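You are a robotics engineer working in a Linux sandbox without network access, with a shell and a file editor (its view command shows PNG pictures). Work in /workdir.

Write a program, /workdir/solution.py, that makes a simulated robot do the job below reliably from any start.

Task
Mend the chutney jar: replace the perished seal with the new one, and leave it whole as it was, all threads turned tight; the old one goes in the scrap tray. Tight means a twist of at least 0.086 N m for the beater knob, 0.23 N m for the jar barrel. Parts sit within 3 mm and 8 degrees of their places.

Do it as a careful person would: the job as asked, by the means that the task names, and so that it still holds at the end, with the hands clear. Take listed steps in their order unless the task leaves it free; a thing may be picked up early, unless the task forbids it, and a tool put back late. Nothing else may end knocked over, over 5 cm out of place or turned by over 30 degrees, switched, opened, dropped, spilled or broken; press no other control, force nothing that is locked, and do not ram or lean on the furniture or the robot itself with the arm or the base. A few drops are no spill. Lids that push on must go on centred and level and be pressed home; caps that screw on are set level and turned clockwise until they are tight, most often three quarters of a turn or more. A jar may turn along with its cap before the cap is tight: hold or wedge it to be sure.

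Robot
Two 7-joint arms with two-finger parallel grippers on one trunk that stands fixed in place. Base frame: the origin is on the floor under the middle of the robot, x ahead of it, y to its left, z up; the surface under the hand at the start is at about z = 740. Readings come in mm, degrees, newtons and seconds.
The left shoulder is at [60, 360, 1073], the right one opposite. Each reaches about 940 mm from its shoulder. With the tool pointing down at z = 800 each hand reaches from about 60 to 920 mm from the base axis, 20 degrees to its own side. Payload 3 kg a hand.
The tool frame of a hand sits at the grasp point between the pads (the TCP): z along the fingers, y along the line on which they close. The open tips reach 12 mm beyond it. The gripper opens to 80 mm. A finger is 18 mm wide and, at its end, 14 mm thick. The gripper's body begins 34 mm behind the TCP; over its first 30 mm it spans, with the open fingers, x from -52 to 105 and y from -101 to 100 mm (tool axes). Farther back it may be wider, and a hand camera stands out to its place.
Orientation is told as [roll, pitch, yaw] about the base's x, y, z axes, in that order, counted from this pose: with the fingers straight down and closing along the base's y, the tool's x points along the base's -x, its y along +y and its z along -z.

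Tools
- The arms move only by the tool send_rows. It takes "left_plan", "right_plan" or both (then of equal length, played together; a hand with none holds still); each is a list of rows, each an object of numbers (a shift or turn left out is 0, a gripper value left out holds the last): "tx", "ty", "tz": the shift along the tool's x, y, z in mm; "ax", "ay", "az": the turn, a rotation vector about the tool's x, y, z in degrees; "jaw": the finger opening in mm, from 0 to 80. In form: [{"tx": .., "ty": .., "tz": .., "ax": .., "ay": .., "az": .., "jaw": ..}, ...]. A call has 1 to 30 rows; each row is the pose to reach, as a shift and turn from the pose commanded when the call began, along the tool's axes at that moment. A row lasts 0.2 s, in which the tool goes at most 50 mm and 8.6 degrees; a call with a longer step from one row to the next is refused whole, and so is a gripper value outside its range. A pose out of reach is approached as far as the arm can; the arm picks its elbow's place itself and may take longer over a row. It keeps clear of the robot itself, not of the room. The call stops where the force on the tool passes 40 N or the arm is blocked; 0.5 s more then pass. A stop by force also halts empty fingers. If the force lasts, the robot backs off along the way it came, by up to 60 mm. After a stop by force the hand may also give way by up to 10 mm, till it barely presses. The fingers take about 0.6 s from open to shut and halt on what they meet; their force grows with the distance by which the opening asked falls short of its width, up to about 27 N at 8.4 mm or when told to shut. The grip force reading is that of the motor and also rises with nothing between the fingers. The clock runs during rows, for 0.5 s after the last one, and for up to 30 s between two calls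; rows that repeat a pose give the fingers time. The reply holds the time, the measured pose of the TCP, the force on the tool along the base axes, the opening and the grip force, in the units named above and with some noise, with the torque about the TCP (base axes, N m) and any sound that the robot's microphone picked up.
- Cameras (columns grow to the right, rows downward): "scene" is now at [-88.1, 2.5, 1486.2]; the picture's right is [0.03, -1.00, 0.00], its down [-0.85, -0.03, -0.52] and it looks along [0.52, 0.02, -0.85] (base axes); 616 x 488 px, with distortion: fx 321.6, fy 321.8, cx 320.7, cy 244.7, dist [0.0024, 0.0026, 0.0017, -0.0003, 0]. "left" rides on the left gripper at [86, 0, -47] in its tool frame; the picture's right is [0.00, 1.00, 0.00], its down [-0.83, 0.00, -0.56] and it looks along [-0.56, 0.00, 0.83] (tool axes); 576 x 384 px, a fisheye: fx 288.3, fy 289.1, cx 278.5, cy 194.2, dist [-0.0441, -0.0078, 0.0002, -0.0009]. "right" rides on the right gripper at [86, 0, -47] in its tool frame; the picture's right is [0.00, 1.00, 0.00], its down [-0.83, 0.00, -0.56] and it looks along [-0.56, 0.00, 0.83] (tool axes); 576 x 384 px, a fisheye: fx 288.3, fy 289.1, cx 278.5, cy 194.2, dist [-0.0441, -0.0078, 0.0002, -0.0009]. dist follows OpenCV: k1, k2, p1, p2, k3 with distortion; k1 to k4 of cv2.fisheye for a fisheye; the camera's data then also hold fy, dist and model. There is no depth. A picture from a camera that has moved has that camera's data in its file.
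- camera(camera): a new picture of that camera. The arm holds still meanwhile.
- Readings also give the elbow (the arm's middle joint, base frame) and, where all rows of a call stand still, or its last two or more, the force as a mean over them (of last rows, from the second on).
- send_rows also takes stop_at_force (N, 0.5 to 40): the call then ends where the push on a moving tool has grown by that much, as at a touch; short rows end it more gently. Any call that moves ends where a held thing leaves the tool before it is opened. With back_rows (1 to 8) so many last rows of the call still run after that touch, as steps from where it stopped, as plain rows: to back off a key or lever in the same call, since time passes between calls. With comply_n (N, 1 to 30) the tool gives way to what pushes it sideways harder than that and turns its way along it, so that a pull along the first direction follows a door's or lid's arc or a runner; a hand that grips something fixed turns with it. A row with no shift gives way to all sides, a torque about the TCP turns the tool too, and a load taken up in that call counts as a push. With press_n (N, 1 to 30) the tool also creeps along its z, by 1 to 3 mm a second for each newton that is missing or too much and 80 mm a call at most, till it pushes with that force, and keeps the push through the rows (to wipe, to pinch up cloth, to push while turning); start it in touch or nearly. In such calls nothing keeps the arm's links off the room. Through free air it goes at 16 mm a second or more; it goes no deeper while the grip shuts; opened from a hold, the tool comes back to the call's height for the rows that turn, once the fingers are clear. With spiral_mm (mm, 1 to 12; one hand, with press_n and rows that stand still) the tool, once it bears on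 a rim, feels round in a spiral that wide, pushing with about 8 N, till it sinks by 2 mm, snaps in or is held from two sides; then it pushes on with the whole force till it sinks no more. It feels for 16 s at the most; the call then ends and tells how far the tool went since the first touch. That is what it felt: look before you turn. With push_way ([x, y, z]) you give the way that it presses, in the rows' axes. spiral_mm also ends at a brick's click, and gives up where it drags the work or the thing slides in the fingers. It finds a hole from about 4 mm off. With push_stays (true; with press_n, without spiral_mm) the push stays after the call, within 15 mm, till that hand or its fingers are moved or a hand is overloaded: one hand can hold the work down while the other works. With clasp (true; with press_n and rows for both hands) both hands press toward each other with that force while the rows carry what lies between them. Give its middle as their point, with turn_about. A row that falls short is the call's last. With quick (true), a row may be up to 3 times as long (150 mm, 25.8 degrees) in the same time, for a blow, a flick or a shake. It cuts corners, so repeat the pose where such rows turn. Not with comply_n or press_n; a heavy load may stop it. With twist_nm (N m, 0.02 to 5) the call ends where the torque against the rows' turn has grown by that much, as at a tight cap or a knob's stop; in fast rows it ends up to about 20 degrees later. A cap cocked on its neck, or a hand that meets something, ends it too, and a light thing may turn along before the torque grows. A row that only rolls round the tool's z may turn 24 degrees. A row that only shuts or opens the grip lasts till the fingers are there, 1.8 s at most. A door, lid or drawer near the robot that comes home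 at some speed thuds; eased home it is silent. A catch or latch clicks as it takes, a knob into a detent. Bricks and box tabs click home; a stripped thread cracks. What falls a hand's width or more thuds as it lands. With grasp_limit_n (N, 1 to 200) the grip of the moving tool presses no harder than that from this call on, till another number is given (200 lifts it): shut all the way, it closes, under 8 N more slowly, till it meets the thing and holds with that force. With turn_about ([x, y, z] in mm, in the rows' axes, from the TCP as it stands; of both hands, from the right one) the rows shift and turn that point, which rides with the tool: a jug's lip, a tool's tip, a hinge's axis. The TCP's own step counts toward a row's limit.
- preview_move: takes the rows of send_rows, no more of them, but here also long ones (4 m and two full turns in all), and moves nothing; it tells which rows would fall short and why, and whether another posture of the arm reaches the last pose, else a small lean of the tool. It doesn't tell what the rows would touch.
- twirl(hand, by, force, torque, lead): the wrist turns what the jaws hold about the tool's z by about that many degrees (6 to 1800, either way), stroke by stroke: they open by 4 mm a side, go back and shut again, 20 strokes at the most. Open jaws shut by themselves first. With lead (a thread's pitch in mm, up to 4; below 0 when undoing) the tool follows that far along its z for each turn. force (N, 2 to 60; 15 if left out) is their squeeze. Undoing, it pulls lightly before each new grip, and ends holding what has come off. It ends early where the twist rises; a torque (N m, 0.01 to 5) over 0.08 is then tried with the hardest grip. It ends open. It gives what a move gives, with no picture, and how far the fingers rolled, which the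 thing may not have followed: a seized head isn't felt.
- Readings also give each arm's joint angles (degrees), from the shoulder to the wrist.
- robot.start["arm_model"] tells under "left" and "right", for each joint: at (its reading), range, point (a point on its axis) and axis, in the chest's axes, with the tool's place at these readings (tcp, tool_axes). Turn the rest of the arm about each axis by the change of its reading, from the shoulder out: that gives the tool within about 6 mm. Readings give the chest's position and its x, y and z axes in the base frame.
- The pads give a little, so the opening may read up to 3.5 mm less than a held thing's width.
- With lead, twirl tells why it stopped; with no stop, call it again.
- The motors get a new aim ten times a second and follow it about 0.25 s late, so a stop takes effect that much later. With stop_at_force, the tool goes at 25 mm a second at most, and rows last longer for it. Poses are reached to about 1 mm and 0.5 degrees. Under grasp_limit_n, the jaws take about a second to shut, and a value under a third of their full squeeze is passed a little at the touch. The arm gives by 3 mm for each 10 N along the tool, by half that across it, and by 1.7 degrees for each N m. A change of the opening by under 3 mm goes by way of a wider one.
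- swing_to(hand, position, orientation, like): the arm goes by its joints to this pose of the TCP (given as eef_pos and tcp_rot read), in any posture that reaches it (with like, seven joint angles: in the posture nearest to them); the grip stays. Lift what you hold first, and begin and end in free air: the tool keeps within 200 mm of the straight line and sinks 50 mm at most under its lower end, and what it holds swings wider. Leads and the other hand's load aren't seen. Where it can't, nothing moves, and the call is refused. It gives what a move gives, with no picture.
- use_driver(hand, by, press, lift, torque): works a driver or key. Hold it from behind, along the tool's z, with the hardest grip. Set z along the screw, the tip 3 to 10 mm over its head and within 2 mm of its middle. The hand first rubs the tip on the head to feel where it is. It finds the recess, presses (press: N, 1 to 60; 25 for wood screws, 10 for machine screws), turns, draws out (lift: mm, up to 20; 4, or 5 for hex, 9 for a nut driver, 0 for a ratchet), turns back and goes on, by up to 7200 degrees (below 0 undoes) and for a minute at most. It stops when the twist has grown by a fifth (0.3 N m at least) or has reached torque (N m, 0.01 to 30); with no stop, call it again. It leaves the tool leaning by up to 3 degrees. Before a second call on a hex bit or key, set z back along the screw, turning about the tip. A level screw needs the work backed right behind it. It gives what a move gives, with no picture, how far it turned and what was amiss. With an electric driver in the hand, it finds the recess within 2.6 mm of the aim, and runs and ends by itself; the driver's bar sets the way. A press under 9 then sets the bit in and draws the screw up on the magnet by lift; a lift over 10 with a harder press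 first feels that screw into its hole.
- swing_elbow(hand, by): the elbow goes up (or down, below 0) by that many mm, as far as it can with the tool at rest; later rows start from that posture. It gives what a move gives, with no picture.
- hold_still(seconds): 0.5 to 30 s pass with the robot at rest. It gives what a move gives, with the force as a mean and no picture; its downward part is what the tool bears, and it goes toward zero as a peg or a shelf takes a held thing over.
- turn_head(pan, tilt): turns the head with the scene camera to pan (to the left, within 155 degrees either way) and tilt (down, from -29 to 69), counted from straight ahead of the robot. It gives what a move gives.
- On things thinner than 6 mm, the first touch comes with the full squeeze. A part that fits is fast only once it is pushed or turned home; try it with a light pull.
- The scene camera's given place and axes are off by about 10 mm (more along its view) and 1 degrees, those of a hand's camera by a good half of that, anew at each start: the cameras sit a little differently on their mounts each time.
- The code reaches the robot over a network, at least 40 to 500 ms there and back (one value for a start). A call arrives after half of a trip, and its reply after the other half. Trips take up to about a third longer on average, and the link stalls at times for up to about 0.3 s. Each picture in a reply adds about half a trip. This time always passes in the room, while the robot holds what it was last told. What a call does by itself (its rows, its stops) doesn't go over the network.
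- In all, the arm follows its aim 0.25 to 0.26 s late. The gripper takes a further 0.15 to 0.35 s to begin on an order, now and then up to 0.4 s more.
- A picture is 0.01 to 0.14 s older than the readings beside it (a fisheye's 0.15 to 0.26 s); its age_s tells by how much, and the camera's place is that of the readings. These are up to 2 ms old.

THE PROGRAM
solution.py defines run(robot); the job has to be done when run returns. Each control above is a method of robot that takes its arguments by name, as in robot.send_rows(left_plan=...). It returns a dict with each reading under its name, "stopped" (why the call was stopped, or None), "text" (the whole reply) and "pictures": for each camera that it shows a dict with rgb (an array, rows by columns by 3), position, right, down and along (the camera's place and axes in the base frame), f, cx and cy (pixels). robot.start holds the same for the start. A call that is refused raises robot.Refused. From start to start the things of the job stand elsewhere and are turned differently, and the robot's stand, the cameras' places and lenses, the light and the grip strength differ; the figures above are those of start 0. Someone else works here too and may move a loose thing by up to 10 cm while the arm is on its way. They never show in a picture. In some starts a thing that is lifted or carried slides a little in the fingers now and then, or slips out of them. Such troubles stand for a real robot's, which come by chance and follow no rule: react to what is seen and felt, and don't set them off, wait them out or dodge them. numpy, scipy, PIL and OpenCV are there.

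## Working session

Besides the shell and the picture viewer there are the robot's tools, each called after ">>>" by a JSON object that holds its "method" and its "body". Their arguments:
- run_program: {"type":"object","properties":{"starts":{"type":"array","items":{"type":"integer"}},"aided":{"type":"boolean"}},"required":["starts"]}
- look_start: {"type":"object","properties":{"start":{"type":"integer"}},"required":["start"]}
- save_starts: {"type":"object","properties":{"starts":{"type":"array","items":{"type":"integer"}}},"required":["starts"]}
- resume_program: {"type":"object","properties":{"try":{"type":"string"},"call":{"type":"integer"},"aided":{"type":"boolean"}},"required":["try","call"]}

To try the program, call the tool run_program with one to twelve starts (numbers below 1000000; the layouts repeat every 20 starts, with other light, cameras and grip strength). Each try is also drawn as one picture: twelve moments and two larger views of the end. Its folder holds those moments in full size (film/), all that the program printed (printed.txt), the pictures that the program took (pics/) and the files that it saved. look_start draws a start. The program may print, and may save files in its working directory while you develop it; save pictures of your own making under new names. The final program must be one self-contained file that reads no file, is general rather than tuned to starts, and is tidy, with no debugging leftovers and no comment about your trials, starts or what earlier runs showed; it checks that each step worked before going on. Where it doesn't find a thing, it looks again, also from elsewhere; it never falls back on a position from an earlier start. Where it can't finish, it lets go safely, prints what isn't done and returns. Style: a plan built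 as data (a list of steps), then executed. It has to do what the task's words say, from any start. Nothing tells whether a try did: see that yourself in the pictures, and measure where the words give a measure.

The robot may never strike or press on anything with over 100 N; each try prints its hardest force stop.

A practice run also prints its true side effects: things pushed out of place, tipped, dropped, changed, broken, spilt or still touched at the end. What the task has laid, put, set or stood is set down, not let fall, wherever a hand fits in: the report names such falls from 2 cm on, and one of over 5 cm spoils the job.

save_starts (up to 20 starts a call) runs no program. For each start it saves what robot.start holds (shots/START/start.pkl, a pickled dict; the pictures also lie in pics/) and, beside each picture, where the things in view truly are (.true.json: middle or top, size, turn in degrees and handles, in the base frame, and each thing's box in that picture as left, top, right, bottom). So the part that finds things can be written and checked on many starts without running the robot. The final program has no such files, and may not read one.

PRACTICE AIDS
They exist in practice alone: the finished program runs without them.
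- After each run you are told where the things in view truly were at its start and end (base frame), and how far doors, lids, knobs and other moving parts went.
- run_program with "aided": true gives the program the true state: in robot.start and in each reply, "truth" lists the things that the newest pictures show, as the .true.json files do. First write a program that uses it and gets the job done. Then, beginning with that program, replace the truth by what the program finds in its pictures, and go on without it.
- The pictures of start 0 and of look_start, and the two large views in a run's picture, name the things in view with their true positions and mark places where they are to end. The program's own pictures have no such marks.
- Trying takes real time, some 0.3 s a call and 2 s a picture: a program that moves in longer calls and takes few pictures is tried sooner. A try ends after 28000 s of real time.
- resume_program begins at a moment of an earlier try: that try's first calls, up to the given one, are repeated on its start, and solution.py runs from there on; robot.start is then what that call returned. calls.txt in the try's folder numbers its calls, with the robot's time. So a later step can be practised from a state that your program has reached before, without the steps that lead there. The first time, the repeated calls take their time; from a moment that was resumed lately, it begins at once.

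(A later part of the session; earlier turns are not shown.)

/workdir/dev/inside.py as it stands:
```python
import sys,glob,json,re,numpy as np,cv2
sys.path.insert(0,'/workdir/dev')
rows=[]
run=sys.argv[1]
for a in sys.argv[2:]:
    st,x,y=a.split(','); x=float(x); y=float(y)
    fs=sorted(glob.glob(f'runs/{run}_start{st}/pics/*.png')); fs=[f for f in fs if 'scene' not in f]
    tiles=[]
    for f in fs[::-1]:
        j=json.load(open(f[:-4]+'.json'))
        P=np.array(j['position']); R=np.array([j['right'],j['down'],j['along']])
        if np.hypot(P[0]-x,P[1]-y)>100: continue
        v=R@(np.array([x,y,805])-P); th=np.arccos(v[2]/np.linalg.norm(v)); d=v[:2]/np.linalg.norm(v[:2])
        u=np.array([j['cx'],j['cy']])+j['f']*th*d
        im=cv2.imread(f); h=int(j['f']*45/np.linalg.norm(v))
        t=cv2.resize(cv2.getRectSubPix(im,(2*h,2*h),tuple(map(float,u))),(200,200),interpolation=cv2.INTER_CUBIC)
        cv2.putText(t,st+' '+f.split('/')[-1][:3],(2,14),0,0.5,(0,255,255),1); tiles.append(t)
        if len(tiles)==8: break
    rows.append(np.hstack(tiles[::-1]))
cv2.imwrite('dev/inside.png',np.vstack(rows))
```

View /workdir/dev/inside.png

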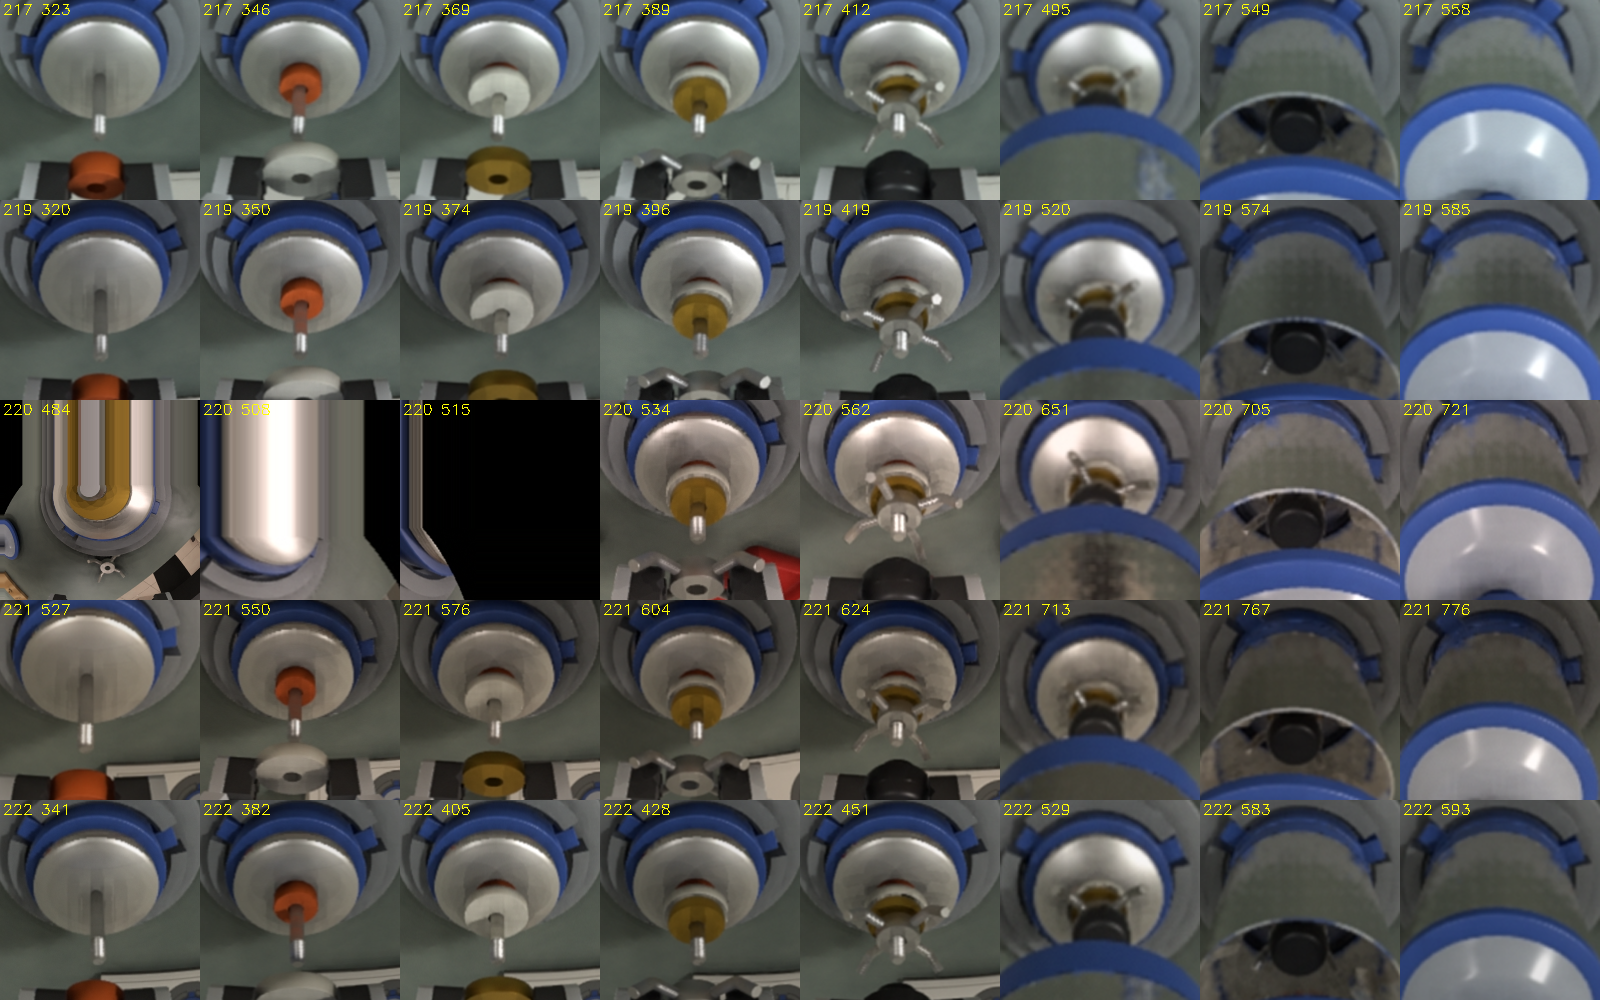

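>>> {"method": "run_program", "body": {"starts": [224,225,226,227,228,229,230,231,232,233,234,235]}}

```text
start 224: the program ran to its end; ended at 1139 s after 690 calls; force stops 0; side effects: none; picture: runs/045_start224/film.png
truly, at the start (base frame, mm): jar holder middle [726.0, -48.0, 754.0], turned -56.0 degrees; jar foot middle [722.0, -51.0, 790.0], turned -56.0 degrees; new seal middle [711.0, 297.0, 760.0], turned -91.0 degrees; jar barrel middle [726.0, -48.0, 822.0], turned -56.0 degrees; chutney jar lid middle [726.0, -48.0, 879.0], turned -56.0 degrees; scrap top [721.0, -268.0, 744.0], turned -118.0 degrees; scrap tray middle [721.0, -268.0, 751.0], turned -118.0 degrees; spares board middle [711.0, 297.0, 751.0], turned -91.0 degrees
truly, at the end (base frame, mm): jar holder middle [726.0, -48.0, 754.0], turned -56.0 degrees; jar foot middle [722.0, -51.0, 790.0], turned -57.0 degrees; new seal middle [726.0, -48.0, 792.0], turned -131.0 degrees; nylon washer middle [726.0, -49.0, 800.0], turned -57.0 degrees; thrust washer middle [725.0, -48.0, 806.0], turned -63.0 degrees; wire beater middle [725.0, -48.0, 815.0], turned -63.0 degrees; beater knob middle [726.0, -48.0, 826.0], turned 53.0 degrees; jar barrel middle [726.0, -48.0, 822.0], turned -44.0 degrees; chutney jar lid middle [726.0, -48.0, 879.0], turned -171.0 degrees; perished seal middle [720.0, -268.0, 748.0], turned -24.0 degrees; scrap top [721.0, -268.0, 744.0], turned -118.0 degrees
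survey
calibrate
pull off the lid
unscrew the barrel
unscrew the knob
lift off the beater
lift off the thrust washer
lift off the nylon washer
scrap the perished seal
slide on the new seal
  the new seal slipped out of the right hand
slide on the nylon washer
slide on the thrust washer
slide on the beater
screw on the knob
screw on the barrel
press on the lid
clear off
The jar is mended.

start 225: the program ran to its end; ended at 913 s after 502 calls; force stops 0; side effects: none; picture: runs/045_start225/film.png
truly, at the start (base frame, mm): jar holder middle [641.0, -42.0, 754.0], turned -89.0 degrees; jar foot middle [636.0, -42.0, 790.0], turned -89.0 degrees; new seal middle [638.0, 230.0, 760.0], turned -114.0 degrees; jar barrel middle [641.0, -42.0, 822.0], turned -89.0 degrees; chutney jar lid middle [641.0, -42.0, 879.0], turned -89.0 degrees; scrap top [649.0, -307.0, 744.0], turned -87.0 degrees; spares board middle [638.0, 230.0, 751.0], turned -114.0 degrees; scrap tray middle [649.0, -307.0, 751.0], turned -87.0 degrees; chutney jar leaflet middle [840.0, 234.0, 873.0], turned -85.0 degrees
truly, at the end (base frame, mm): jar holder middle [641.0, -42.0, 754.0], turned -90.0 degrees; jar foot middle [636.0, -42.0, 790.0], turned -92.0 degrees; new seal middle [641.0, -42.0, 792.0], turned -119.0 degrees; nylon washer middle [641.0, -41.0, 800.0], turned -92.0 degrees; thrust washer middle [641.0, -41.0, 806.0], turned -92.0 degrees; wire beater middle [641.0, -42.0, 815.0], turned -90.0 degrees; beater knob middle [641.0, -42.0, 826.0], turned 8.0 degrees; jar barrel middle [641.0, -42.0, 822.0], turned -84.0 degrees; chutney jar lid middle [641.0, -42.0, 879.0], turned 158.0 degrees; perished seal middle [646.0, -307.0, 748.0],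 turned -58.0 degrees; scrap top [649.0, -307.0, 744.0], turned -87.0 degrees; scrap tray middle [649.0, -307.0, 751.0], turned -87.0 degrees
survey
calibrate
pull off the lid
unscrew the barrel
unscrew the knob
lift off the beater
lift off the thrust washer
lift off the nylon washer
scrap the perished seal
slide on the new seal
slide on the nylon washer
slide on the thrust washer
slide on the beater
screw on the knob
screw on the barrel
press on the lid
clear off
The jar is mended.

start 226: the program ran to its end; ended at 789 s after 511 calls; force stops 0; side effects: none; picture: runs/045_start226/film.png
truly, at the start (base frame, mm): jar holder middle [645.0, -47.0, 754.0], turned -149.0 degrees; jar foot middle [642.0, -42.0, 790.0], turned -149.0 degrees; new seal middle [710.0, 250.0, 760.0], turned -80.0 degrees; jar barrel middle [645.0, -47.0, 822.0], turned -149.0 degrees; chutney jar lid middle [645.0, -47.0, 879.0], turned -149.0 degrees; scrap top [753.0, -302.0, 744.0], turned -84.0 degrees; spares board middle [710.0, 250.0, 751.0], turned -80.0 degrees; scrap tray middle [753.0, -302.0, 751.0], turned -84.0 degrees; chutney jar leaflet middle [948.0, 169.0, 873.0], turned -77.0 degrees
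truly, at the end (base frame, mm): jar holder middle [645.0, -47.0, 754.0], turned -148.0 degrees; jar foot middle [642.0, -42.0, 790.0], turned -150.0 degrees; new seal middle [644.0, -46.0, 792.0], turned -83.0 degrees; nylon washer middle [644.0, -46.0, 800.0], turned 150.0 degrees; thrust washer middle [645.0, -47.0, 806.0], turned -149.0 degrees; wire beater middle [645.0, -46.0, 815.0], turned -156.0 degrees; beater knob middle [645.0, -47.0, 826.0], turned -23.0 degrees; jar barrel middle [645.0, -47.0, 822.0], turned -144.0 degrees; chutney jar lid middle [645.0, -47.0, 879.0], turned 98.0 degrees; perished seal middle [752.0, -303.0, 748.0], turned -149.0 degrees; scrap top [753.0, -302.0, 744.0], turned -84.0 degrees
survey
calibrate
pull off the lid
unscrew the barrel
unscrew the knob
lift off the beater
lift off the thrust washer
lift off the nylon washer
scrap the perished seal
slide on the new seal
slide on the nylon washer
slide on the thrust washer
slide on the beater
screw on the knob
screw on the barrel
press on the lid
clear off
The jar is mended.

start 227: the program ran to its end; ended at 828 s after 535 calls; force stops 0; side effects: none; picture: runs/045_start227/film.png
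truly, at the start (base frame, mm): jar holder middle [701.0, 121.0, 754.0], turned -123.0 degrees; jar foot middle [697.0, 123.0, 790.0], turned -123.0 degrees; new seal middle [716.0, 377.0, 760.0], turned -82.0 degrees; jar barrel middle [701.0, 121.0, 822.0], turned -123.0 degrees; chutney jar lid middle [701.0, 121.0, 879.0], turned -123.0 degrees; scrap top [677.0, -135.0, 744.0], turned -71.0 degrees; scrap tray middle [677.0, -135.0, 751.0], turned -71.0 degrees; spares board middle [716.0, 377.0, 751.0], turned -82.0 degrees
truly, at the end (base frame, mm): jar holder middle [701.0, 121.0, 754.0], turned -124.0 degrees; jar foot middle [697.0, 123.0, 790.0], turned -126.0 degrees; jar barrel middle [701.0, 120.0, 822.0], turned 31.0 degrees; chutney jar lid middle [701.0, 120.0, 879.0], turned -12.0 degrees; perished seal middle [674.0, -136.0, 748.0], turned 175.0 degrees; scrap top [677.0, -135.0, 744.0], turned -71.0 degrees
survey
calibrate
pull off the lid
unscrew the barrel
unscrew the knob
lift off the beater
lift off the thrust washer
lift off the nylon washer
scrap the perished seal
slide on the new seal
slide on the nylon washer
slide on the thrust washer
slide on the beater
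screw on the knob
screw on the barrel
press on the lid
clear off
The jar is mended.

start 228: the program ran to its end; ended at 921 s after 509 calls; force stops 0; side effects: none; picture: runs/045_start228/film.png
truly, at the start (base frame, mm): jar holder middle [550.0, 73.0, 754.0], turned -109.0 degrees; jar foot middle [545.0, 75.0, 790.0], turned -109.0 degrees; new seal middle [570.0, 257.0, 760.0], turned -104.0 degrees; jar barrel middle [550.0, 73.0, 822.0], turned -109.0 degrees; chutney jar lid middle [550.0, 73.0, 879.0], turned -109.0 degrees; scrap top [608.0, -317.0, 744.0], turned -72.0 degrees; spares board middle [570.0, 257.0, 751.0], turned -104.0 degrees; chutney jar leaflet middle [779.0, 262.0, 873.0], turned -81.0 degrees; scrap tray middle [608.0, -317.0, 751.0], turned -72.0 degrees
truly, at the end (base frame, mm): jar holder middle [549.0, 72.0, 754.0], turned -113.0 degrees; jar foot middle [545.0, 74.0, 790.0], turned -114.0 degrees; new seal middle [549.0, 72.0, 792.0], turned -110.0 degrees; nylon washer middle [549.0, 72.0, 800.0], turned -111.0 degrees; thrust washer middle [549.0, 72.0, 806.0], turned -111.0 degrees; wire beater middle [550.0, 72.0, 815.0], turned -120.0 degrees; beater knob middle [549.0, 72.0, 826.0], turned -28.0 degrees; jar barrel middle [549.0, 72.0, 822.0], turned -125.0 degrees; chutney jar lid middle [549.0, 72.0, 879.0], turned 134.0 degrees; perished seal middle [609.0, -317.0, 748.0], turned -75.0 degrees; scrap top [608.0, -317.0, 744.0], turned -72.0 degrees; scrap tray middle [608.0, -317.0, 751.0], turned -72.0 degrees
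survey
calibrate
pull off the lid
unscrew the barrel
unscrew the knob
lift off the beater
lift off the thrust washer
lift off the nylon washer
scrap the perished seal
slide on the new seal
slide on the nylon washer
slide on the thrust washer
slide on the beater
screw on the knob
screw on the barrel
press on the lid
clear off
The jar is mended.

start 229: the program ran to its end; ended at 933 s after 560 calls; force stops 0; side effects: none; picture: runs/045_start229/film.png
truly, at the start (base frame, mm): jar holder middle [607.0, 30.0, 754.0], turned -135.0 degrees; jar foot middle [604.0, 33.0, 790.0], turned -135.0 degrees; new seal middle [627.0, 307.0, 760.0], turned -83.0 degrees; jar barrel middle [607.0, 30.0, 822.0], turned -135.0 degrees; chutney jar lid middle [607.0, 30.0, 879.0], turned -135.0 degrees; scrap top [639.0, -260.0, 744.0], turned -65.0 degrees; spares board middle [627.0, 307.0, 751.0], turned -83.0 degrees; scrap tray middle [639.0, -260.0, 751.0], turned -65.0 degrees; chutney jar leaflet middle [868.0, 277.0, 873.0], turned -74.0 degrees
truly, at the end (base frame, mm): jar holder middle [607.0, 30.0, 754.0], turned -135.0 degrees; jar foot middle [604.0, 33.0, 790.0], turned -137.0 degrees; new seal middle [608.0, 30.0, 792.0], turned -86.0 degrees; nylon washer middle [608.0, 30.0, 800.0], turned 162.0 degrees; thrust washer middle [608.0, 30.0, 806.0], turned -134.0 degrees; wire beater middle [608.0, 30.0, 815.0], turned -137.0 degrees; beater knob middle [607.0, 30.0, 826.0], turned -34.0 degrees; jar barrel middle [607.0, 30.0, 822.0], turned -137.0 degrees; chutney jar lid middle [607.0, 30.0, 879.0], turned 109.0 degrees; perished seal middle [638.0, -260.0, 748.0], turned -104.0 degrees; scrap top [639.0, -260.0, 744.0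], turned -65.0 degrees; scrap tray middle [639.0, -260.0, 751.0], turned -65.0 degrees
survey
calibrate
pull off the lid
unscrew the barrel
unscrew the knob
lift off the beater
lift off the thrust washer
lift off the nylon washer
scrap the perished seal
slide on the new seal
slide on the nylon washer
slide on the thrust washer
slide on the beater
screw on the knob
screw on the barrel
press on the lid
clear off
The jar is mended.

start 230: the program ran to its end; ended at 832 s after 521 calls; force stops 0; side effects: none; picture: runs/045_start230/film.png
truly, at the start (base frame, mm): jar holder middle [612.0, 9.0, 754.0], turned -116.0 degrees; jar foot middle [608.0, 11.0, 790.0], turned -116.0 degrees; new seal middle [634.0, 332.0, 760.0], turned -87.0 degrees; jar barrel middle [612.0, 9.0, 822.0], turned -116.0 degrees; chutney jar lid middle [612.0, 9.0, 879.0], turned -116.0 degrees; scrap top [697.0, -212.0, 744.0], turned -111.0 degrees; spares board middle [634.0, 332.0, 751.0], turned -87.0 degrees; scrap tray middle [697.0, -212.0, 751.0], turned -111.0 degrees
truly, at the end (base frame, mm): jar holder middle [612.0, 9.0, 754.0], turned -116.0 degrees; jar foot middle [608.0, 11.0, 790.0], turned -117.0 degrees; new seal middle [612.0, 9.0, 792.0], turned -89.0 degrees; nylon washer middle [612.0, 9.0, 800.0], turned -132.0 degrees; thrust washer middle [612.0, 9.0, 806.0], turned -121.0 degrees; wire beater middle [612.0, 9.0, 815.0], turned -121.0 degrees; beater knob middle [612.0, 9.0, 826.0], turned -21.0 degrees; jar barrel middle [612.0, 9.0, 822.0], turned -109.0 degrees; chutney jar lid middle [612.0, 9.0, 879.0], turned 129.0 degrees; perished seal middle [696.0, -212.0, 748.0], turned -117.0 degrees; scrap top [697.0, -213.0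, 744.0], turned -111.0 degrees
survey
calibrate
pull off the lid
unscrew the barrel
unscrew the knob
lift off the beater
lift off the thrust washer
lift off the nylon washer
scrap the perished seal
slide on the new seal
slide on the nylon washer
slide on the thrust washer
slide on the beater
screw on the knob
screw on the barrel
press on the lid
clear off
The jar is mended.

start 231: the program ran to its end; ended at 1066 s after 611 calls; force stops 0; side effects: none; picture: runs/045_start231/film.png
truly, at the start (base frame, mm): jar holder middle [662.0, -18.0, 754.0], turned -122.0 degrees; jar foot middle [658.0, -16.0, 790.0], turned -122.0 degrees; new seal middle [691.0, 230.0, 760.0], turned -74.0 degrees; jar barrel middle [662.0, -18.0, 822.0], turned -122.0 degrees; chutney jar lid middle [662.0, -18.0, 879.0], turned -122.0 degrees; scrap top [668.0, -289.0, 744.0], turned -87.0 degrees; scrap tray middle [668.0, -289.0, 751.0], turned -87.0 degrees; spares board middle [691.0, 230.0, 751.0], turned -74.0 degrees
truly, at the end (base frame, mm): jar holder middle [662.0, -18.0, 754.0], turned -122.0 degrees; jar foot middle [658.0, -16.0, 790.0], turned -123.0 degrees; new seal middle [662.0, -18.0, 792.0], turned -76.0 degrees; nylon washer middle [662.0, -18.0, 800.0], turned -123.0 degrees; thrust washer middle [662.0, -19.0, 806.0], turned -124.0 degrees; wire beater middle [662.0, -19.0, 815.0], turned -124.0 degrees; beater knob middle [662.0, -18.0, 826.0], turned -33.0 degrees; jar barrel middle [662.0, -18.0, 822.0], turned -116.0 degrees; chutney jar lid middle [662.0, -18.0, 879.0], turned 122.0 degrees; perished seal middle [667.0, -288.0, 748.0], turned -93.0 degrees; scrap top [668.0, -288.0, 744.0], turned -87.0 degrees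; scrap tray middle [668.0, -288.0, 751.0], turned -87.0 degrees
survey
calibrate
pull off the lid
unscrew the barrel
unscrew the knob
lift off the beater
lift off the thrust washer
lift off the nylon washer
scrap the perished seal
slide on the new seal
slide on the nylon washer
slide on the thrust washer
slide on the beater
screw on the knob
screw on the barrel
press on the lid
clear off
The jar is mended.

start 232: the program ran to its end; ended at 829 s after 520 calls; force stops 0; side effects: none; picture: runs/045_start232/film.png
truly, at the start (base frame, mm): jar holder middle [621.0, 117.0, 754.0], turned -79.0 degrees; jar foot middle [616.0, 116.0, 790.0], turned -79.0 degrees; new seal middle [669.0, 302.0, 760.0], turned -76.0 degrees; jar barrel middle [621.0, 117.0, 822.0], turned -79.0 degrees; chutney jar lid middle [621.0, 117.0, 879.0], turned -79.0 degrees; scrap top [629.0, -68.0, 744.0], turned -163.0 degrees; spares board middle [669.0, 302.0, 751.0], turned -76.0 degrees; scrap tray middle [629.0, -68.0, 751.0], turned -163.0 degrees
truly, at the end (base frame, mm): jar holder middle [621.0, 118.0, 754.0], turned -84.0 degrees; jar foot middle [617.0, 118.0, 790.0], turned -86.0 degrees; jar barrel middle [621.0, 118.0, 822.0], turned 75.0 degrees; chutney jar lid middle [621.0, 118.0, 879.0], turned 5.0 degrees; perished seal middle [629.0, -68.0, 748.0], turned -79.0 degrees; scrap top [629.0, -68.0, 744.0], turned -163.0 degrees
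survey
calibrate
pull off the lid
unscrew the barrel
unscrew the knob
lift off the beater
lift off the thrust washer
lift off the nylon washer
scrap the perished seal
slide on the new seal
slide on the nylon washer
slide on the thrust washer
slide on the beater
screw on the knob
screw on the barrel
press on the lid
  the fingers missed the lid
clear off
The jar is mended.

start 233: the program ran to its end; ended at 830 s after 526 calls; force stops 0; side effects: none; picture: runs/045_start233/film.png
truly, at the start (base frame, mm): jar holder middle [412.0, 97.0, 754.0], turned -132.0 degrees; jar foot middle [408.0, 100.0, 790.0], turned -132.0 degrees; new seal middle [523.0, 405.0, 760.0], turned -103.0 degrees; jar barrel middle [412.0, 97.0, 822.0], turned -132.0 degrees; chutney jar lid middle [412.0, 97.0, 879.0], turned -132.0 degrees; scrap top [566.0, -132.0, 744.0], turned -92.0 degrees; scrap tray middle [566.0, -132.0, 751.0], turned -92.0 degrees; spares board middle [523.0, 405.0, 751.0], turned -103.0 degrees; chutney jar leaflet middle [794.0, 309.0, 873.0], turned -95.0 degrees
truly, at the end (base frame, mm): jar holder middle [412.0, 97.0, 754.0], turned -132.0 degrees; jar foot middle [409.0, 100.0, 790.0], turned -134.0 degrees; new seal middle [412.0, 97.0, 792.0], turned -106.0 degrees; nylon washer middle [412.0, 97.0, 800.0], turned -136.0 degrees; thrust washer middle [412.0, 97.0, 806.0], turned -136.0 degrees; wire beater middle [412.0, 97.0, 815.0], turned -134.0 degrees; beater knob middle [412.0, 97.0, 826.0], turned 6.0 degrees; jar barrel middle [412.0, 97.0, 822.0], turned -155.0 degrees; chutney jar lid middle [412.0, 97.0, 879.0], turned 116.0 degrees; perished seal middle [564.0, -136.0, 748.0], turned -132.0 degrees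; scrap top [566.0, -132.0, 744.0], turned -92.0 degrees; spares board middle [523.0, 405.0, 751.0], turned -103.0 degrees; scrap tray middle [566.0, -132.0, 751.0], turned -92.0 degrees
survey
calibrate
pull off the lid
unscrew the barrel
unscrew the knob
lift off the beater
lift off the thrust washer
lift off the nylon washer
scrap the perished seal
slide on the new seal
slide on the nylon washer
slide on the thrust washer
slide on the beater
screw on the knob
screw on the barrel
press on the lid
clear off
The jar is mended.

start 234: the program ran to its end; ended at 980 s after 609 calls; force stops 0; side effects: none; picture: runs/045_start234/film.png
truly, at the start (base frame, mm): jar holder middle [566.0, -35.0, 754.0], turned -105.0 degrees; jar foot middle [561.0, -34.0, 790.0], turned -105.0 degrees; new seal middle [559.0, 240.0, 760.0], turned -105.0 degrees; jar barrel middle [566.0, -35.0, 822.0], turned -105.0 degrees; chutney jar lid middle [566.0, -35.0, 879.0], turned -105.0 degrees; scrap top [505.0, -314.0, 744.0], turned -65.0 degrees; spares board middle [559.0, 240.0, 751.0], turned -105.0 degrees; scrap tray middle [505.0, -314.0, 751.0], turned -65.0 degrees; chutney jar leaflet middle [781.0, 213.0, 873.0], turned -83.0 degrees
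truly, at the end (base frame, mm): jar holder middle [565.0, -37.0, 754.0], turned -109.0 degrees; jar foot middle [561.0, -37.0, 790.0], turned -110.0 degrees; new seal middle [565.0, -38.0, 792.0], turned -109.0 degrees; nylon washer middle [565.0, -38.0, 800.0], turned -109.0 degrees; thrust washer middle [565.0, -38.0, 806.0], turned -119.0 degrees; wire beater middle [565.0, -38.0, 815.0], turned -114.0 degrees; beater knob middle [565.0, -38.0, 826.0], turned -9.0 degrees; jar barrel middle [565.0, -38.0, 822.0], turned -111.0 degrees; chutney jar lid middle [565.0, -38.0, 879.0], turned 149.0 degrees; perished seal middle [504.0, -315.0, 748.0], turned -105.0 degrees; scrap top [506.0, -314.0, 744.0], turned -65.0 degrees; scrap tray middle [506.0, -314.0, 751.0], turned -65.0 degrees
survey
calibrate
pull off the lid
unscrew the barrel
unscrew the knob
lift off the beater
lift off the thrust washer
lift off the nylon washer
scrap the perished seal
slide on the new seal
slide on the nylon washer
slide on the thrust washer
slide on the beater
screw on the knob
screw on the barrel
press on the lid
clear off
The jar is mended.

start 235: the program ran to its end; ended at 1393 s after 654 calls; force stops 0; side effects: none; picture: runs/045_start235/film.png
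truly, at the start (base frame, mm): jar holder middle [473.0, -5.0, 754.0], turned -150.0 degrees; jar foot middle [471.0, -1.0, 790.0], turned -150.0 degrees; new seal middle [605.0, 246.0, 760.0], turned -111.0 degrees; jar barrel middle [473.0, -5.0, 822.0], turned -150.0 degrees; chutney jar lid middle [473.0, -5.0, 879.0], turned -150.0 degrees; scrap top [592.0, -270.0, 744.0], turned -81.0 degrees; spares board middle [605.0, 246.0, 751.0], turned -111.0 degrees; chutney jar leaflet middle [843.0, 122.0, 873.0], turned -76.0 degrees; scrap tray middle [592.0, -270.0, 751.0], turned -81.0 degrees
truly, at the end (base frame, mm): jar holder middle [473.0, -6.0, 754.0], turned -151.0 degrees; jar foot middle [470.0, -1.0, 790.0], turned -153.0 degrees; jar barrel middle [473.0, -6.0, 822.0], turned 139.0 degrees; chutney jar lid middle [473.0, -6.0, 879.0], turned 100.0 degrees; perished seal middle [590.0, -271.0, 748.0], turned -152.0 degrees; scrap top [592.0, -270.0, 744.0], turned -81.0 degrees; scrap tray middle [592.0, -270.0, 751.0], turned -81.0 degrees
survey
calibrate
pull off the lid
unscrew the barrel
unscrew the knob
lift off the beater
lift off the thrust washer
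lift off the nylon washer
scrap the perished seal
slide on the new seal
slide on the nylon washer
slide on the thrust washer
slide on the beater
screw on the knob
screw on the barrel
  the barrel slipped out of the right hand
press on the lid
clear off
The jar is mended.
```

```bash
cd /workdir; python3 dev/inside.py 045 227,701,121 232,621,118 235,473,-6
```

```text
(no output)
```

View /workdir/dev/inside.png

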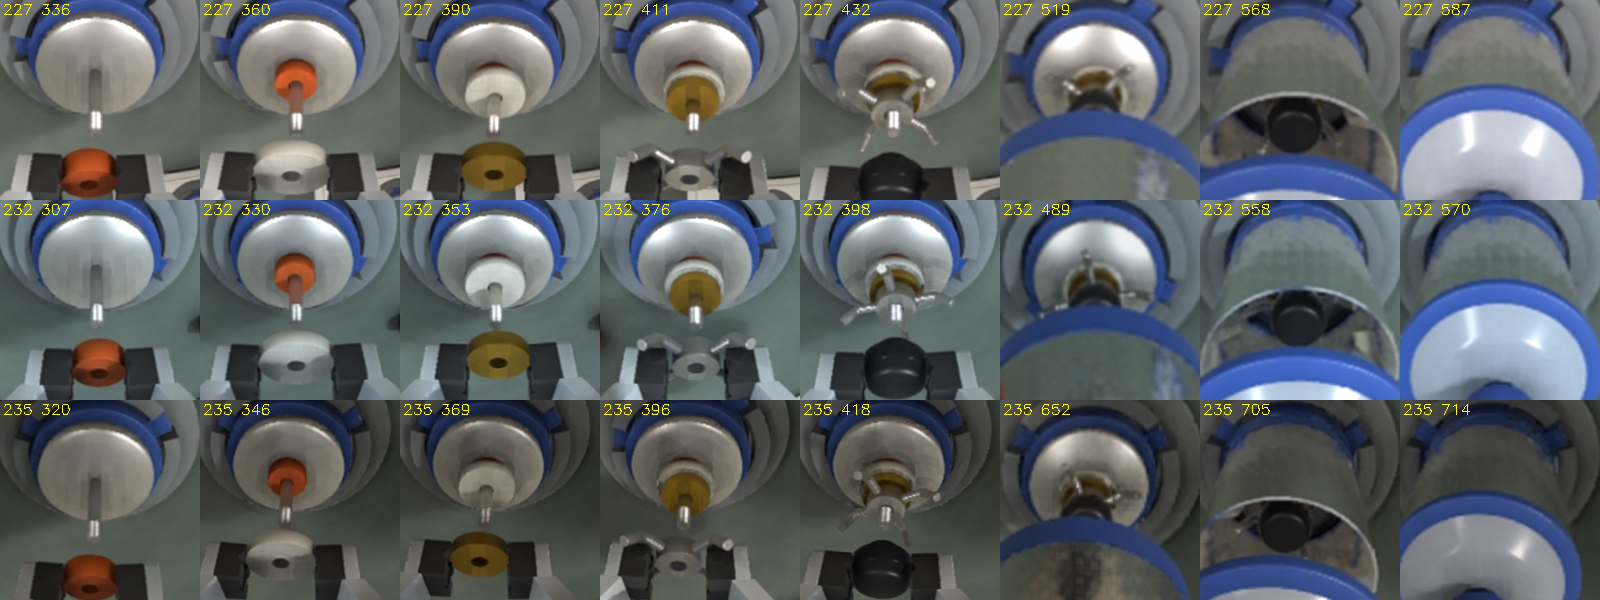

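View /workdir/runs/045_start235/film.png

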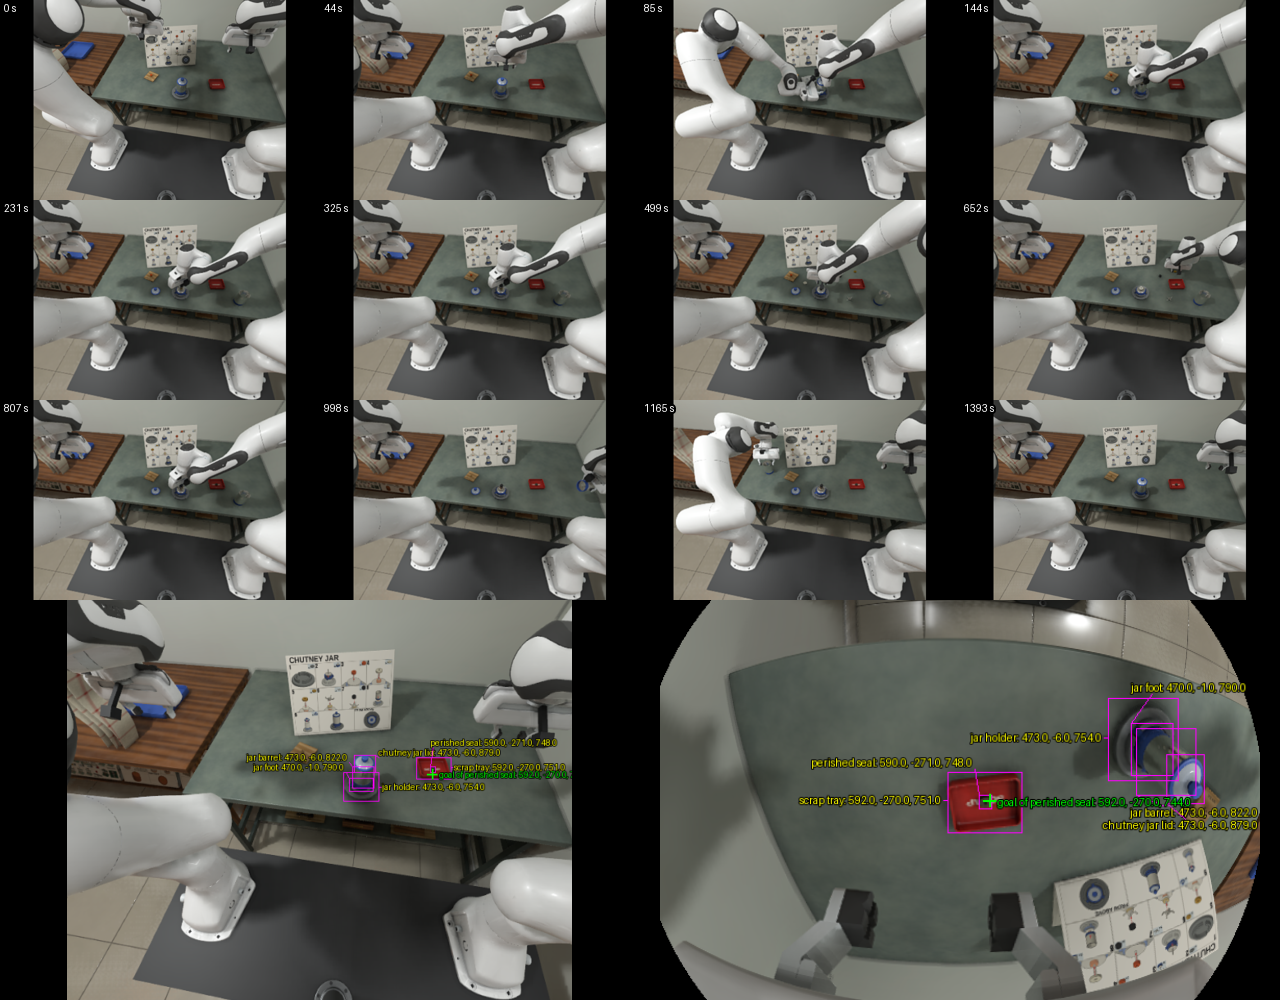

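```bash
cd /workdir; sed -n 120,488p solution.py
```

```text
def nearest(angle, wanted, period):
    """The angle, give or take some periods, that is nearest to a wanted one."""
    return angle + period * round((wanted - angle) / period)


def unit(way):
    return way / (np.linalg.norm(way, axis=-1, keepdims=True) + 1e-9)


def leaning(tilt, toward):
    """A direction that is so far off the vertical."""
    return np.r_[np.sin(np.radians(tilt)) * heading(toward), np.cos(np.radians(tilt))]


def circle(radius, axis):
    return radius * heading(np.arange(0, 360, 15)) @ np.linalg.svd([axis])[2][1:]


def square(centre, span, step):
    ticks = np.arange(-span, span + step / 2, step)
    return np.stack(np.meshgrid(ticks, ticks, indexing="ij"), -1) + np.asarray(centre)[:2]


def nudges(*radii):
    """Small shifts to all sides, ring by ring."""
    return [radius * heading(angle + 30 * ring)
            for ring, radius in enumerate(radii) for angle in (0, 180, 60, 240, 120, 300)]


def at_height(xy, z):
    xy = np.asarray(xy)[..., :2]
    return np.concatenate([xy, np.full(xy.shape[:-1] + (1,), float(z))], -1)


def depth(solid, axis):
    """How far a solid reaches below its middle."""
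    return max(radius * np.hypot(*axis[:2]) - end * axis[2] for radius, *ends in solid for end in ends)


@lru_cache(None)
def wire_frame(solid, fineness):
    """Points on the rims and flanks of a solid that is seen from +x, and the steps from each to the next."""
    points, steps = [], []
    for radius, low, high in solid:
        count = max(6, int(fineness * radius / solid[0][0]))
        angles = (np.arange(count) + 0.5) * 360 / count
        points += [at_height(radius * heading(angles), end) for end in (low, high)]
        steps += [at_height(2 * np.pi * radius / count * heading(angles + 90), 0)] * 2
        count = max(1, int(fineness * (high - low) / solid[0][0] / 6))
        heights = low + (np.arange(count) + 0.5) * (high - low) / count
        points += [(0, side, z) for side in (-radius, radius) for z in heights]
        steps += [(0, 0, (high - low) / count)] * 2 * count
    return np.vstack(points), np.vstack(steps)


# ---------------------------------------------------------------- seeing

class View:
    """A picture, in colours relative to the table around a place; mount corrects the camera's pose."""

    def __init__(self, picture, around, mount=np.zeros(6)):
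        self.picture, self.mount, self.gradients = picture, mount, {}
        self.axes = np.array([picture["right"], picture["down"], picture["along"]], float)
        self.rgb = picture["rgb"].astype(np.float32)
        table = self.colours(at_height(square(around, 150, 10), TABLE))
        self.rgb /= np.median(table[table.max(-1) > 8], 0)

    @property
    def eye(self):
        return self.picture["position"] + self.mount[:3] @ self.axes

    def pixel(self, place):
        return np.linalg.norm(self.eye - place) / self.picture["f"]

    def local(self, points, mount):
        turn = Rotation.from_rotvec(mount[3:], degrees=True).as_matrix()
        return ((points - self.picture["position"]) @ self.axes.T - mount[:3]) @ turn

    def project(self, points):
        x, y, z = np.moveaxis(self.local(points, self.mount), -1, 0)
        lens, k = self.picture, self.picture["dist"]
        if lens.get("model") == "fisheye":
            off = np.hypot(x, y) + 1e-9
            angle = np.arctan2(off, z)
            scale = angle * np.polyval([*k[3::-1], 1], angle ** 2) / off
            u, v, seen = x * scale, y * scale, angle < 1.0
        else:
            x, y = x / np.maximum(z, 1), y / np.maximum(z, 1)
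            off = x * x + y * y
            scale = np.polyval([k[4], k[1], k[0], 1], off)
            u = x * scale + 2 * k[2] * x * y + k[3] * (off + 2 * x * x)
            v = y * scale + 2 * k[3] * x * y + k[2] * (off + 2 * y * y)
            seen = off < 3
        pixels = np.stack([lens["f"] * u + lens["cx"], lens["fy"] * v + lens["cy"]], -1)
        return np.where(seen[..., None], pixels, -99)

    def colours(self, points):
        return cv2.remap(self.rgb, self.project(points).astype(np.float32), None, cv2.INTER_LINEAR)

    def tones(self, points, z=None):
        """The logarithms of red, green and blue at a grid of points, or at its places on a level."""
        return np.moveaxis(np.log((self.colours(points if z is None else at_height(points, z)) + 0.06) / 1.06), -1, 0)

    def slopes(self, channel, blur):
        if (channel, blur) not in self.gradients:
            plane = cv2.GaussianBlur(self.rgb @ np.float32(CHANNELS[channel]), (0, 0), blur)
            shade = cv2.GaussianBlur(self.rgb.mean(-1), (0, 0), 12).clip(0.3, 1.5)
            self.gradients[channel, blur] = [g * 2.5 * np.hypot(blur, 1) / shade for g in np.gradient(plane)]
        return self.gradients[channel, blur]

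    def votes(self, edge, centres, blur, spacing, soft):
        """How well the picture follows an edge, point by point, for each of the centres."""
        angles = np.linspace(edge.first, edge.last, max(3, int((edge.last - edge.first) / spacing)))
        angles = angles + bearing(self.eye - centres)[:, None]
        pixels = self.project(centres[:, None] + at_height(edge.radius * heading(angles), edge.height))
        along = np.gradient(pixels, axis=1)
        along /= np.linalg.norm(along, axis=-1, keepdims=True) + 1e-9
        down, right = (ndimage.map_coordinates(g, pixels.T[::-1], order=1).T for g in self.slopes(edge.channel, blur))
        return edge.sign * (down * along[..., 0] - right * along[..., 1]) / (np.hypot(down, right) + soft)

    def match(self, shape, centres, blur=0.8, spacing=6, soft=0.15):
        return np.hstack([self.votes(edge, centres, blur, spacing, soft) for edge in shape]).mean(1)

    def refine(self, shape, place, free=2):
        """The best fit nearby and its score; with free=3 the height is fitted too."""
        def shifted(shift):
            return (place + np.r_[shift, np.zeros(3 - free)])[None]

        simplex = np.vstack([np.zeros(free), np.eye(free) * self.pixel(place)])
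        fit = minimize(lambda shift: -self.match(shape, shifted(shift), spacing=3, soft=0.5)[0], simplex[0],
                       method="Nelder-Mead", options=dict(initial_simplex=simplex, xatol=0.02, fatol=1e-4))
        return shifted(fit.x)[0], self.match(shape, shifted(fit.x))[0]

    def off_tint(self, centre, axis, tint):
        """By how much the colour around a bore differs from a tint, if there is one."""
        r, g, b = np.median(self.tones(centre + circle(6.2, axis)[None]), (1, 2))
        return apart((r - g, g - b), tint) if tint else 0

    def search(self, shape, guess, span, likely=lambda place: True):
        """The best fit among the likely places at the height of the guess, and its score."""
        centres = at_height(square(guess, span, 2 * self.pixel(guess)), guess[2])
        score = self.match(shape, centres.reshape(-1, 3), blur=1.5, spacing=20).reshape(centres.shape[:2])
        peaks = score == ndimage.maximum_filter(score, 9)
        best = centres[peaks][np.argsort(-score[peaks])[:1 + span // 20]]
        hits = [self.refine(shape, place) for place in best if likely(place)]
        return max(hits, key=lambda hit: hit[1], default=(guess, 0))

    def grain(self, points, blur):
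        """How the edges run at some points: complex numbers with twice the angle of the slope, of size 1 at most."""
        if blur not in self.gradients:
            down, right = np.gradient(cv2.GaussianBlur(self.rgb, (0, 0), blur), axis=(0, 1))
            shade = cv2.GaussianBlur(self.rgb.mean(-1), (0, 0), 4).clip(0.3, 1.5)
            slope = (right + 1j * down) * 2.5 * np.hypot(blur, 1) / shade[..., None]
            size = np.sqrt((abs(slope) ** 2).mean(-1)) + 1e-6
            grain = (slope ** 2).mean(-1) / size / (size + 0.25)
            self.gradients[blur] = np.float32(np.stack([grain.real, grain.imag], -1))
        return cv2.remap(self.gradients[blur], np.float32(self.project(points)), None, cv2.INTER_LINEAR) @ (1, 1j)

    def trace(self, solid, centres, axis, fineness, blur):
        """For a solid at each of the centres, three lengths of its edges: in view, shown, and shown to run one way."""
        ray = self.eye - centres
        near = unit(ray - np.outer(ray @ axis, axis))
        frame = np.stack([near, np.cross(axis, near), np.broadcast_to(axis, near.shape)], 1)
        points, steps = wire_frame(solid, fineness)
        sight = unit((frame @ ray[..., None]).swapaxes(1, 2) - points) + 1e-6
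        length = np.linalg.norm(np.cross(steps, sight), axis=-1)
        closest = -(points * sight)[..., :2].sum(-1) / apart(sight, (0, 0)) ** 2
        for radius, low, high in solid:
            a, b = ((end - points[:, 2]) / sight[..., 2] for end in (low + 0.3, high - 0.3))
            enters, leaves = np.minimum(a, b).clip(0), np.maximum(a, b)
            length *= (leaves < 0) | (apart(points, -closest.clip(enters, leaves)[..., None] * sight) > 0.96 * radius)
        points = centres[:, None] + points @ frame
        way = np.exp(-2j * np.angle((self.project(points + 0.01 * steps @ frame) - self.project(points)) @ (1, 1j)))
        shown = -(self.grain(points, blur) * way).real * length
        return length.sum(1), shown.sum(1), abs((shown * way).sum(1))


def trusted(hit, shape, span):
    """The place of a fit, or None.  A weak fit counts only after a wide search; large shapes are harder to mistake."""
    place, score = hit
    return place if score > (0.6 if span < 20 else 0.36 if shape[0].radius > 20 else 0.55) else None


def agreement(views, solid, *tracing):
    """How much of a solid's edges the pictures show, in girths.  Parallel lines alone, as along a rim, do not count."""
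    due, shown, one_way = np.mean([view.trace(solid, *tracing) for view in views], 0)
    return (shown - 0.2 * due - 1.5 * (one_way - 0.7 * shown).clip(0)) / (2 * np.pi * solid[0][0])


def fit_pose(views, solid, centre, axis):
    """The best fit of a solid near a pose: its score, its middle and its axis."""
    def pose(x):
        return centre + x[:3], unit(axis + x[3:] @ across / solid[0][0])

    def misfit(x, blur):
        middle, up = pose(x)
        sunk = max(0, TABLE - 1.5 + depth(solid, up) - middle[2])
        return sunk / 10 - agreement(views, solid, middle[None], up, 32, blur)[0]

    across, x = np.linalg.svd([axis])[2][1:], np.zeros(5)
    for blur in (2, 0.8):
        fit = minimize(misfit, x, (blur,), method="Nelder-Mead",
                       options=dict(initial_simplex=x + blur * np.eye(6, 5), xatol=0.1, fatol=1e-3))
        x = fit.x
    return -fit.fun, *pose(x)


def upper_end(views, part, centre, axis):
    """Of the two senses of a fitted axis, the one that points to the part's top."""
    def tones(middle, radius):
        return np.mean([view.tones(middle + circle(radius, axis)[None]) for view in views], (0, 2, 3))

    rising = axis * np.copysign(1, axis[2])
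    if part is BARREL:                              # its foot is blue
        bluer = (tones(centre - 40 * axis, 33) - tones(centre + 40 * axis, 33)) @ CHANNELS["blue"]
        return axis * np.copysign(1, bluer)
    if part is KNOB and rising[2] > 0.8:            # its bore is dark
        darker = (tones(centre + 10 * rising, 5.2) - tones(centre + 10 * rising, 1.2)).mean()
        return rising if darker < 0.3 else -rising
    if part is BEATER and centre[2] > TABLE + 6:    # upside down it stands on its arms
        return -rising
    return axis if part in (LID, KNOB) else rising


def sight_fallen(views, part, floors, taken):
    """The best fit of a part that lies any way up on one of the floors, away from the taken places."""
    solid = SOLIDS[part.name]
    step, hits = max(2, solid[0][0] / 7), []
    blur = round(0.55 * step / views[0].pixel(at_height(floors[0][0], TABLE)), 1)
    places = []
    for middle, radius, z in floors:
        grid = at_height(square(middle, radius + solid[0][0], step), z)
        edges = np.mean([abs(view.grain(grid + (0, 0, solid[0][0] / 2), blur)) for view in views], 0)
        busy = ndimage.uniform_filter(edges, int(2 * solid[0][0] / step)) > 0.2
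        places.append(grid[busy & (apart(grid, middle) <= radius) & (apart(grid[..., None, :], taken).min(-1) > 12)])
    places = np.vstack(places)[:30000]
    for tilt in (0, 45, 90, 135, 180) if len(places) else ():
        for toward in range(0, 360, 30) if tilt % 180 else [0]:
            axis = leaning(tilt, toward)
            centres = places + (0, 0, depth(solid, axis))
            scores = agreement(views, solid, centres, axis, 12, blur)
            hits.append((scores.max(), centres[scores.argmax()], axis))
    hits = sorted(hits, key=lambda hit: -hit[0])[:8 if floors[0][1] > 50 else None]
    hits = [hit for hit in (fit_pose(views, solid, *hit[1:]) for hit in hits) if apart(taken, hit[1]).min() > 12
            and np.median([view.off_tint(*hit[1:], part.tint) for view in views]) < 0.5]
    # Of fits that are about as good, one that lies flat or on its side is likelier than one that leans.
    return max(hits, key=lambda hit: hit[0] - 0.25 * abs(hit[2][2]) * np.hypot(*hit[2][:2]), default=(0, None, None))


MAP_STEP = 4
MAP = square((620, 0), 800, MAP_STEP)[105:-105]
UNFIT = 1e6     # the cost of a place that will not do


def gap(mask):
    """A map of the distances to a mask."""
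    return ndimage.distance_transform_edt(~mask) * MAP_STEP if mask.any() else np.full(mask.shape, 999.0)


def largest(mask):
    patches, count = ndimage.label(mask)
    return patches == 1 + np.bincount(patches.ravel())[1:].argmax() if count else mask


def map_table(view):
    """From the scene camera: masks of the bare table and of all its top."""
    tones = ndimage.gaussian_filter(view.tones(MAP, TABLE), (0, 1, 1))
    light = tones.mean(0)
    tint = np.linalg.norm(tones - light, axis=0)
    slope = np.sqrt(sum(g ** 2 for g in np.gradient(tones, axis=(1, 2))).mean(0))
    plain = ndimage.binary_opening((slope < 0.035) & (tint < 0.1) & (light > -0.9) & (light < 0.5), iterations=2)
    patches, _ = ndimage.label(plain)
    middle = plain & (abs(MAP[..., 0] - 680) < 120) & (abs(MAP[..., 1]) < 420)
    table = ndimage.binary_closing(np.isin(patches, np.flatnonzero(np.bincount(patches[middle]) > 150)), iterations=2)
    require(table.any(), "the table is not in view")
    outline = cv2.convexHull(np.argwhere(table)[:, ::-1].astype(np.int32))
    return table, cv2.fillConvexPoly(np.zeros(table.shape, np.uint8), outline, 1) > 0


def map_things(view, top):
    """From the scene camera: the rough places of the jar, the tray and the spares board, None where unseen."""
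    def blue(z, radius=0, angles=(0,)):
        rings = [view.tones(MAP + radius * heading(angle), z) for angle in angles]
        return np.mean([(b - (r + g) / 2).clip(0, 0.5) / 0.5 for r, g, b in rings], 0)

    def peak(score, least):
        score = ndimage.gaussian_filter(score * top, 1)
        return MAP.reshape(-1, 2)[score.argmax()] if score.max() > least else None

    around = range(0, 360, 30)
    jar = (blue(890) + 2 * blue(869, 32, around) + blue(778, 35, (140, 160, 180, 200, 220))) / 4 - blue(869, 55, around)
    r, g, b = view.tones(MAP, 754)
    red = (r - g > 0.7) & (g - b < 0.2)
    tan = (r - g > 0.15) & (g - b > 0.2) & (g > -0.9)
    return peak(jar, 0.55), *(peak(ndimage.gaussian_filter(mask * 1.0, 8), 0.45) for mask in (red, tan))


def map_leaflet(view, covered, jar, tray, board):
    """From the scene camera: a mask of the large thing that stands on the table besides those of the job."""
    for place, radius in ((jar, 85), (jar + 0.2 * (jar - view.eye[:2]), 75), (tray, 90), (board, 80)):
        covered = covered & (apart(MAP, place) > radius)
    return largest(ndimage.binary_opening(covered, iterations=5))


def spot_tray(view, guess, span):
    """The middle of the red tray, and how well its size fits."""
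    grid = square(guess, span + 90, 2)
    r, g, b = view.tones(grid, TRAY_RIM)
    red = largest(ndimage.binary_closing((r - g > 0.6) & (g - b < 0.3), iterations=2))
    if not red.any():
        return guess, 0
    middle, sides, _ = cv2.minAreaRect(grid[red].astype(np.float32))
    return at_height(middle, guess[2]), 1 - abs(np.sort(sides) - (90, 110)).max() / 50


def beater_angle(view, place):
    """The direction of the beater's four arms, from 0 to 90."""
    rays = place[:2] + np.arange(11, 19, 0.5)[:, None, None] * heading(np.arange(360))
    light = ndimage.gaussian_filter1d(view.tones(rays, place[2] + 4).mean(0), 2, mode="wrap")
    across = abs(np.roll(light, 1, 1) - np.roll(light, -1, 1)).mean(0)
    return np.log(ndimage.gaussian_filter1d(across, 8, mode="wrap") + 1e-4).reshape(4, 90).sum(0).argmax()


def sight_lid(view, guess, span):
    """The lid as an uncalibrated camera sees it: the distance is searched too."""
    ray = (guess - view.eye) / (guess - view.eye)[2]
    return max((view.search(LID_SHAPE, guess + ray * rise, span) for rise in range(-28, 29, 4)), key=lambda hit: hit[1])


def fit_mount(views, lid):
    """How a hand camera sits, from views of the lid on the jar.  Gives the mount, the lid's place and the misfit."""
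    def misfit(x):
        terms = [x[:6] / (5, 5, 12, 0.8, 0.8, 0.8)]
        for view, seen in zip(views, rings):
            error = view.local(at_height(x[6:], LID.seat) + up, x[:6]) - seen
            ray, far = seen / np.linalg.norm(seen), np.linalg.norm(seen) / 130
            terms += [(error - (error @ ray) * ray) / (0.1 * far), [(error @ ray) / (0.5 * far ** 2)]]
        return np.concatenate(terms)

    up = np.array([0, 0, LID_RING.height])
    places, mount = [sight_lid(view, lid, 35)[0] for view in views], np.zeros(6)
    for _ in range(2):
        rings = [view.local(view.refine([LID_RING], place, 3)[0] + up, mount) for view, place in zip(views, places)]
        fit = least_squares(misfit, np.r_[mount, lid[:2]])
        mount, lid = fit.x[:6], at_height(fit.x[6:], LID.seat)
        places = [lid] * len(views)
        for view in views:
            view.mount = mount
    return mount, lid, fit.cost


# ---------------------------------------------------------------- moving

UPRIGHT = [0, 0, 0, 120, 0, 60, 0]          # joint angles with the elbow up
SIDEWAYS = [-15, 55, 42, 110, 105, 45, 10]  # the left arm's, with the fingers level


def tool_axes(pose):
    return Rotation.from_euler("xyz", pose[3:], degrees=True).as_matrix() * [-1, 1, -1]


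def opening(part):
    return min(80, 2 * part.radius + 14) if part is not LID else 44


def lowest_grip(pitch):
    return TABLE + (15.7 if pitch else 13.5)
```

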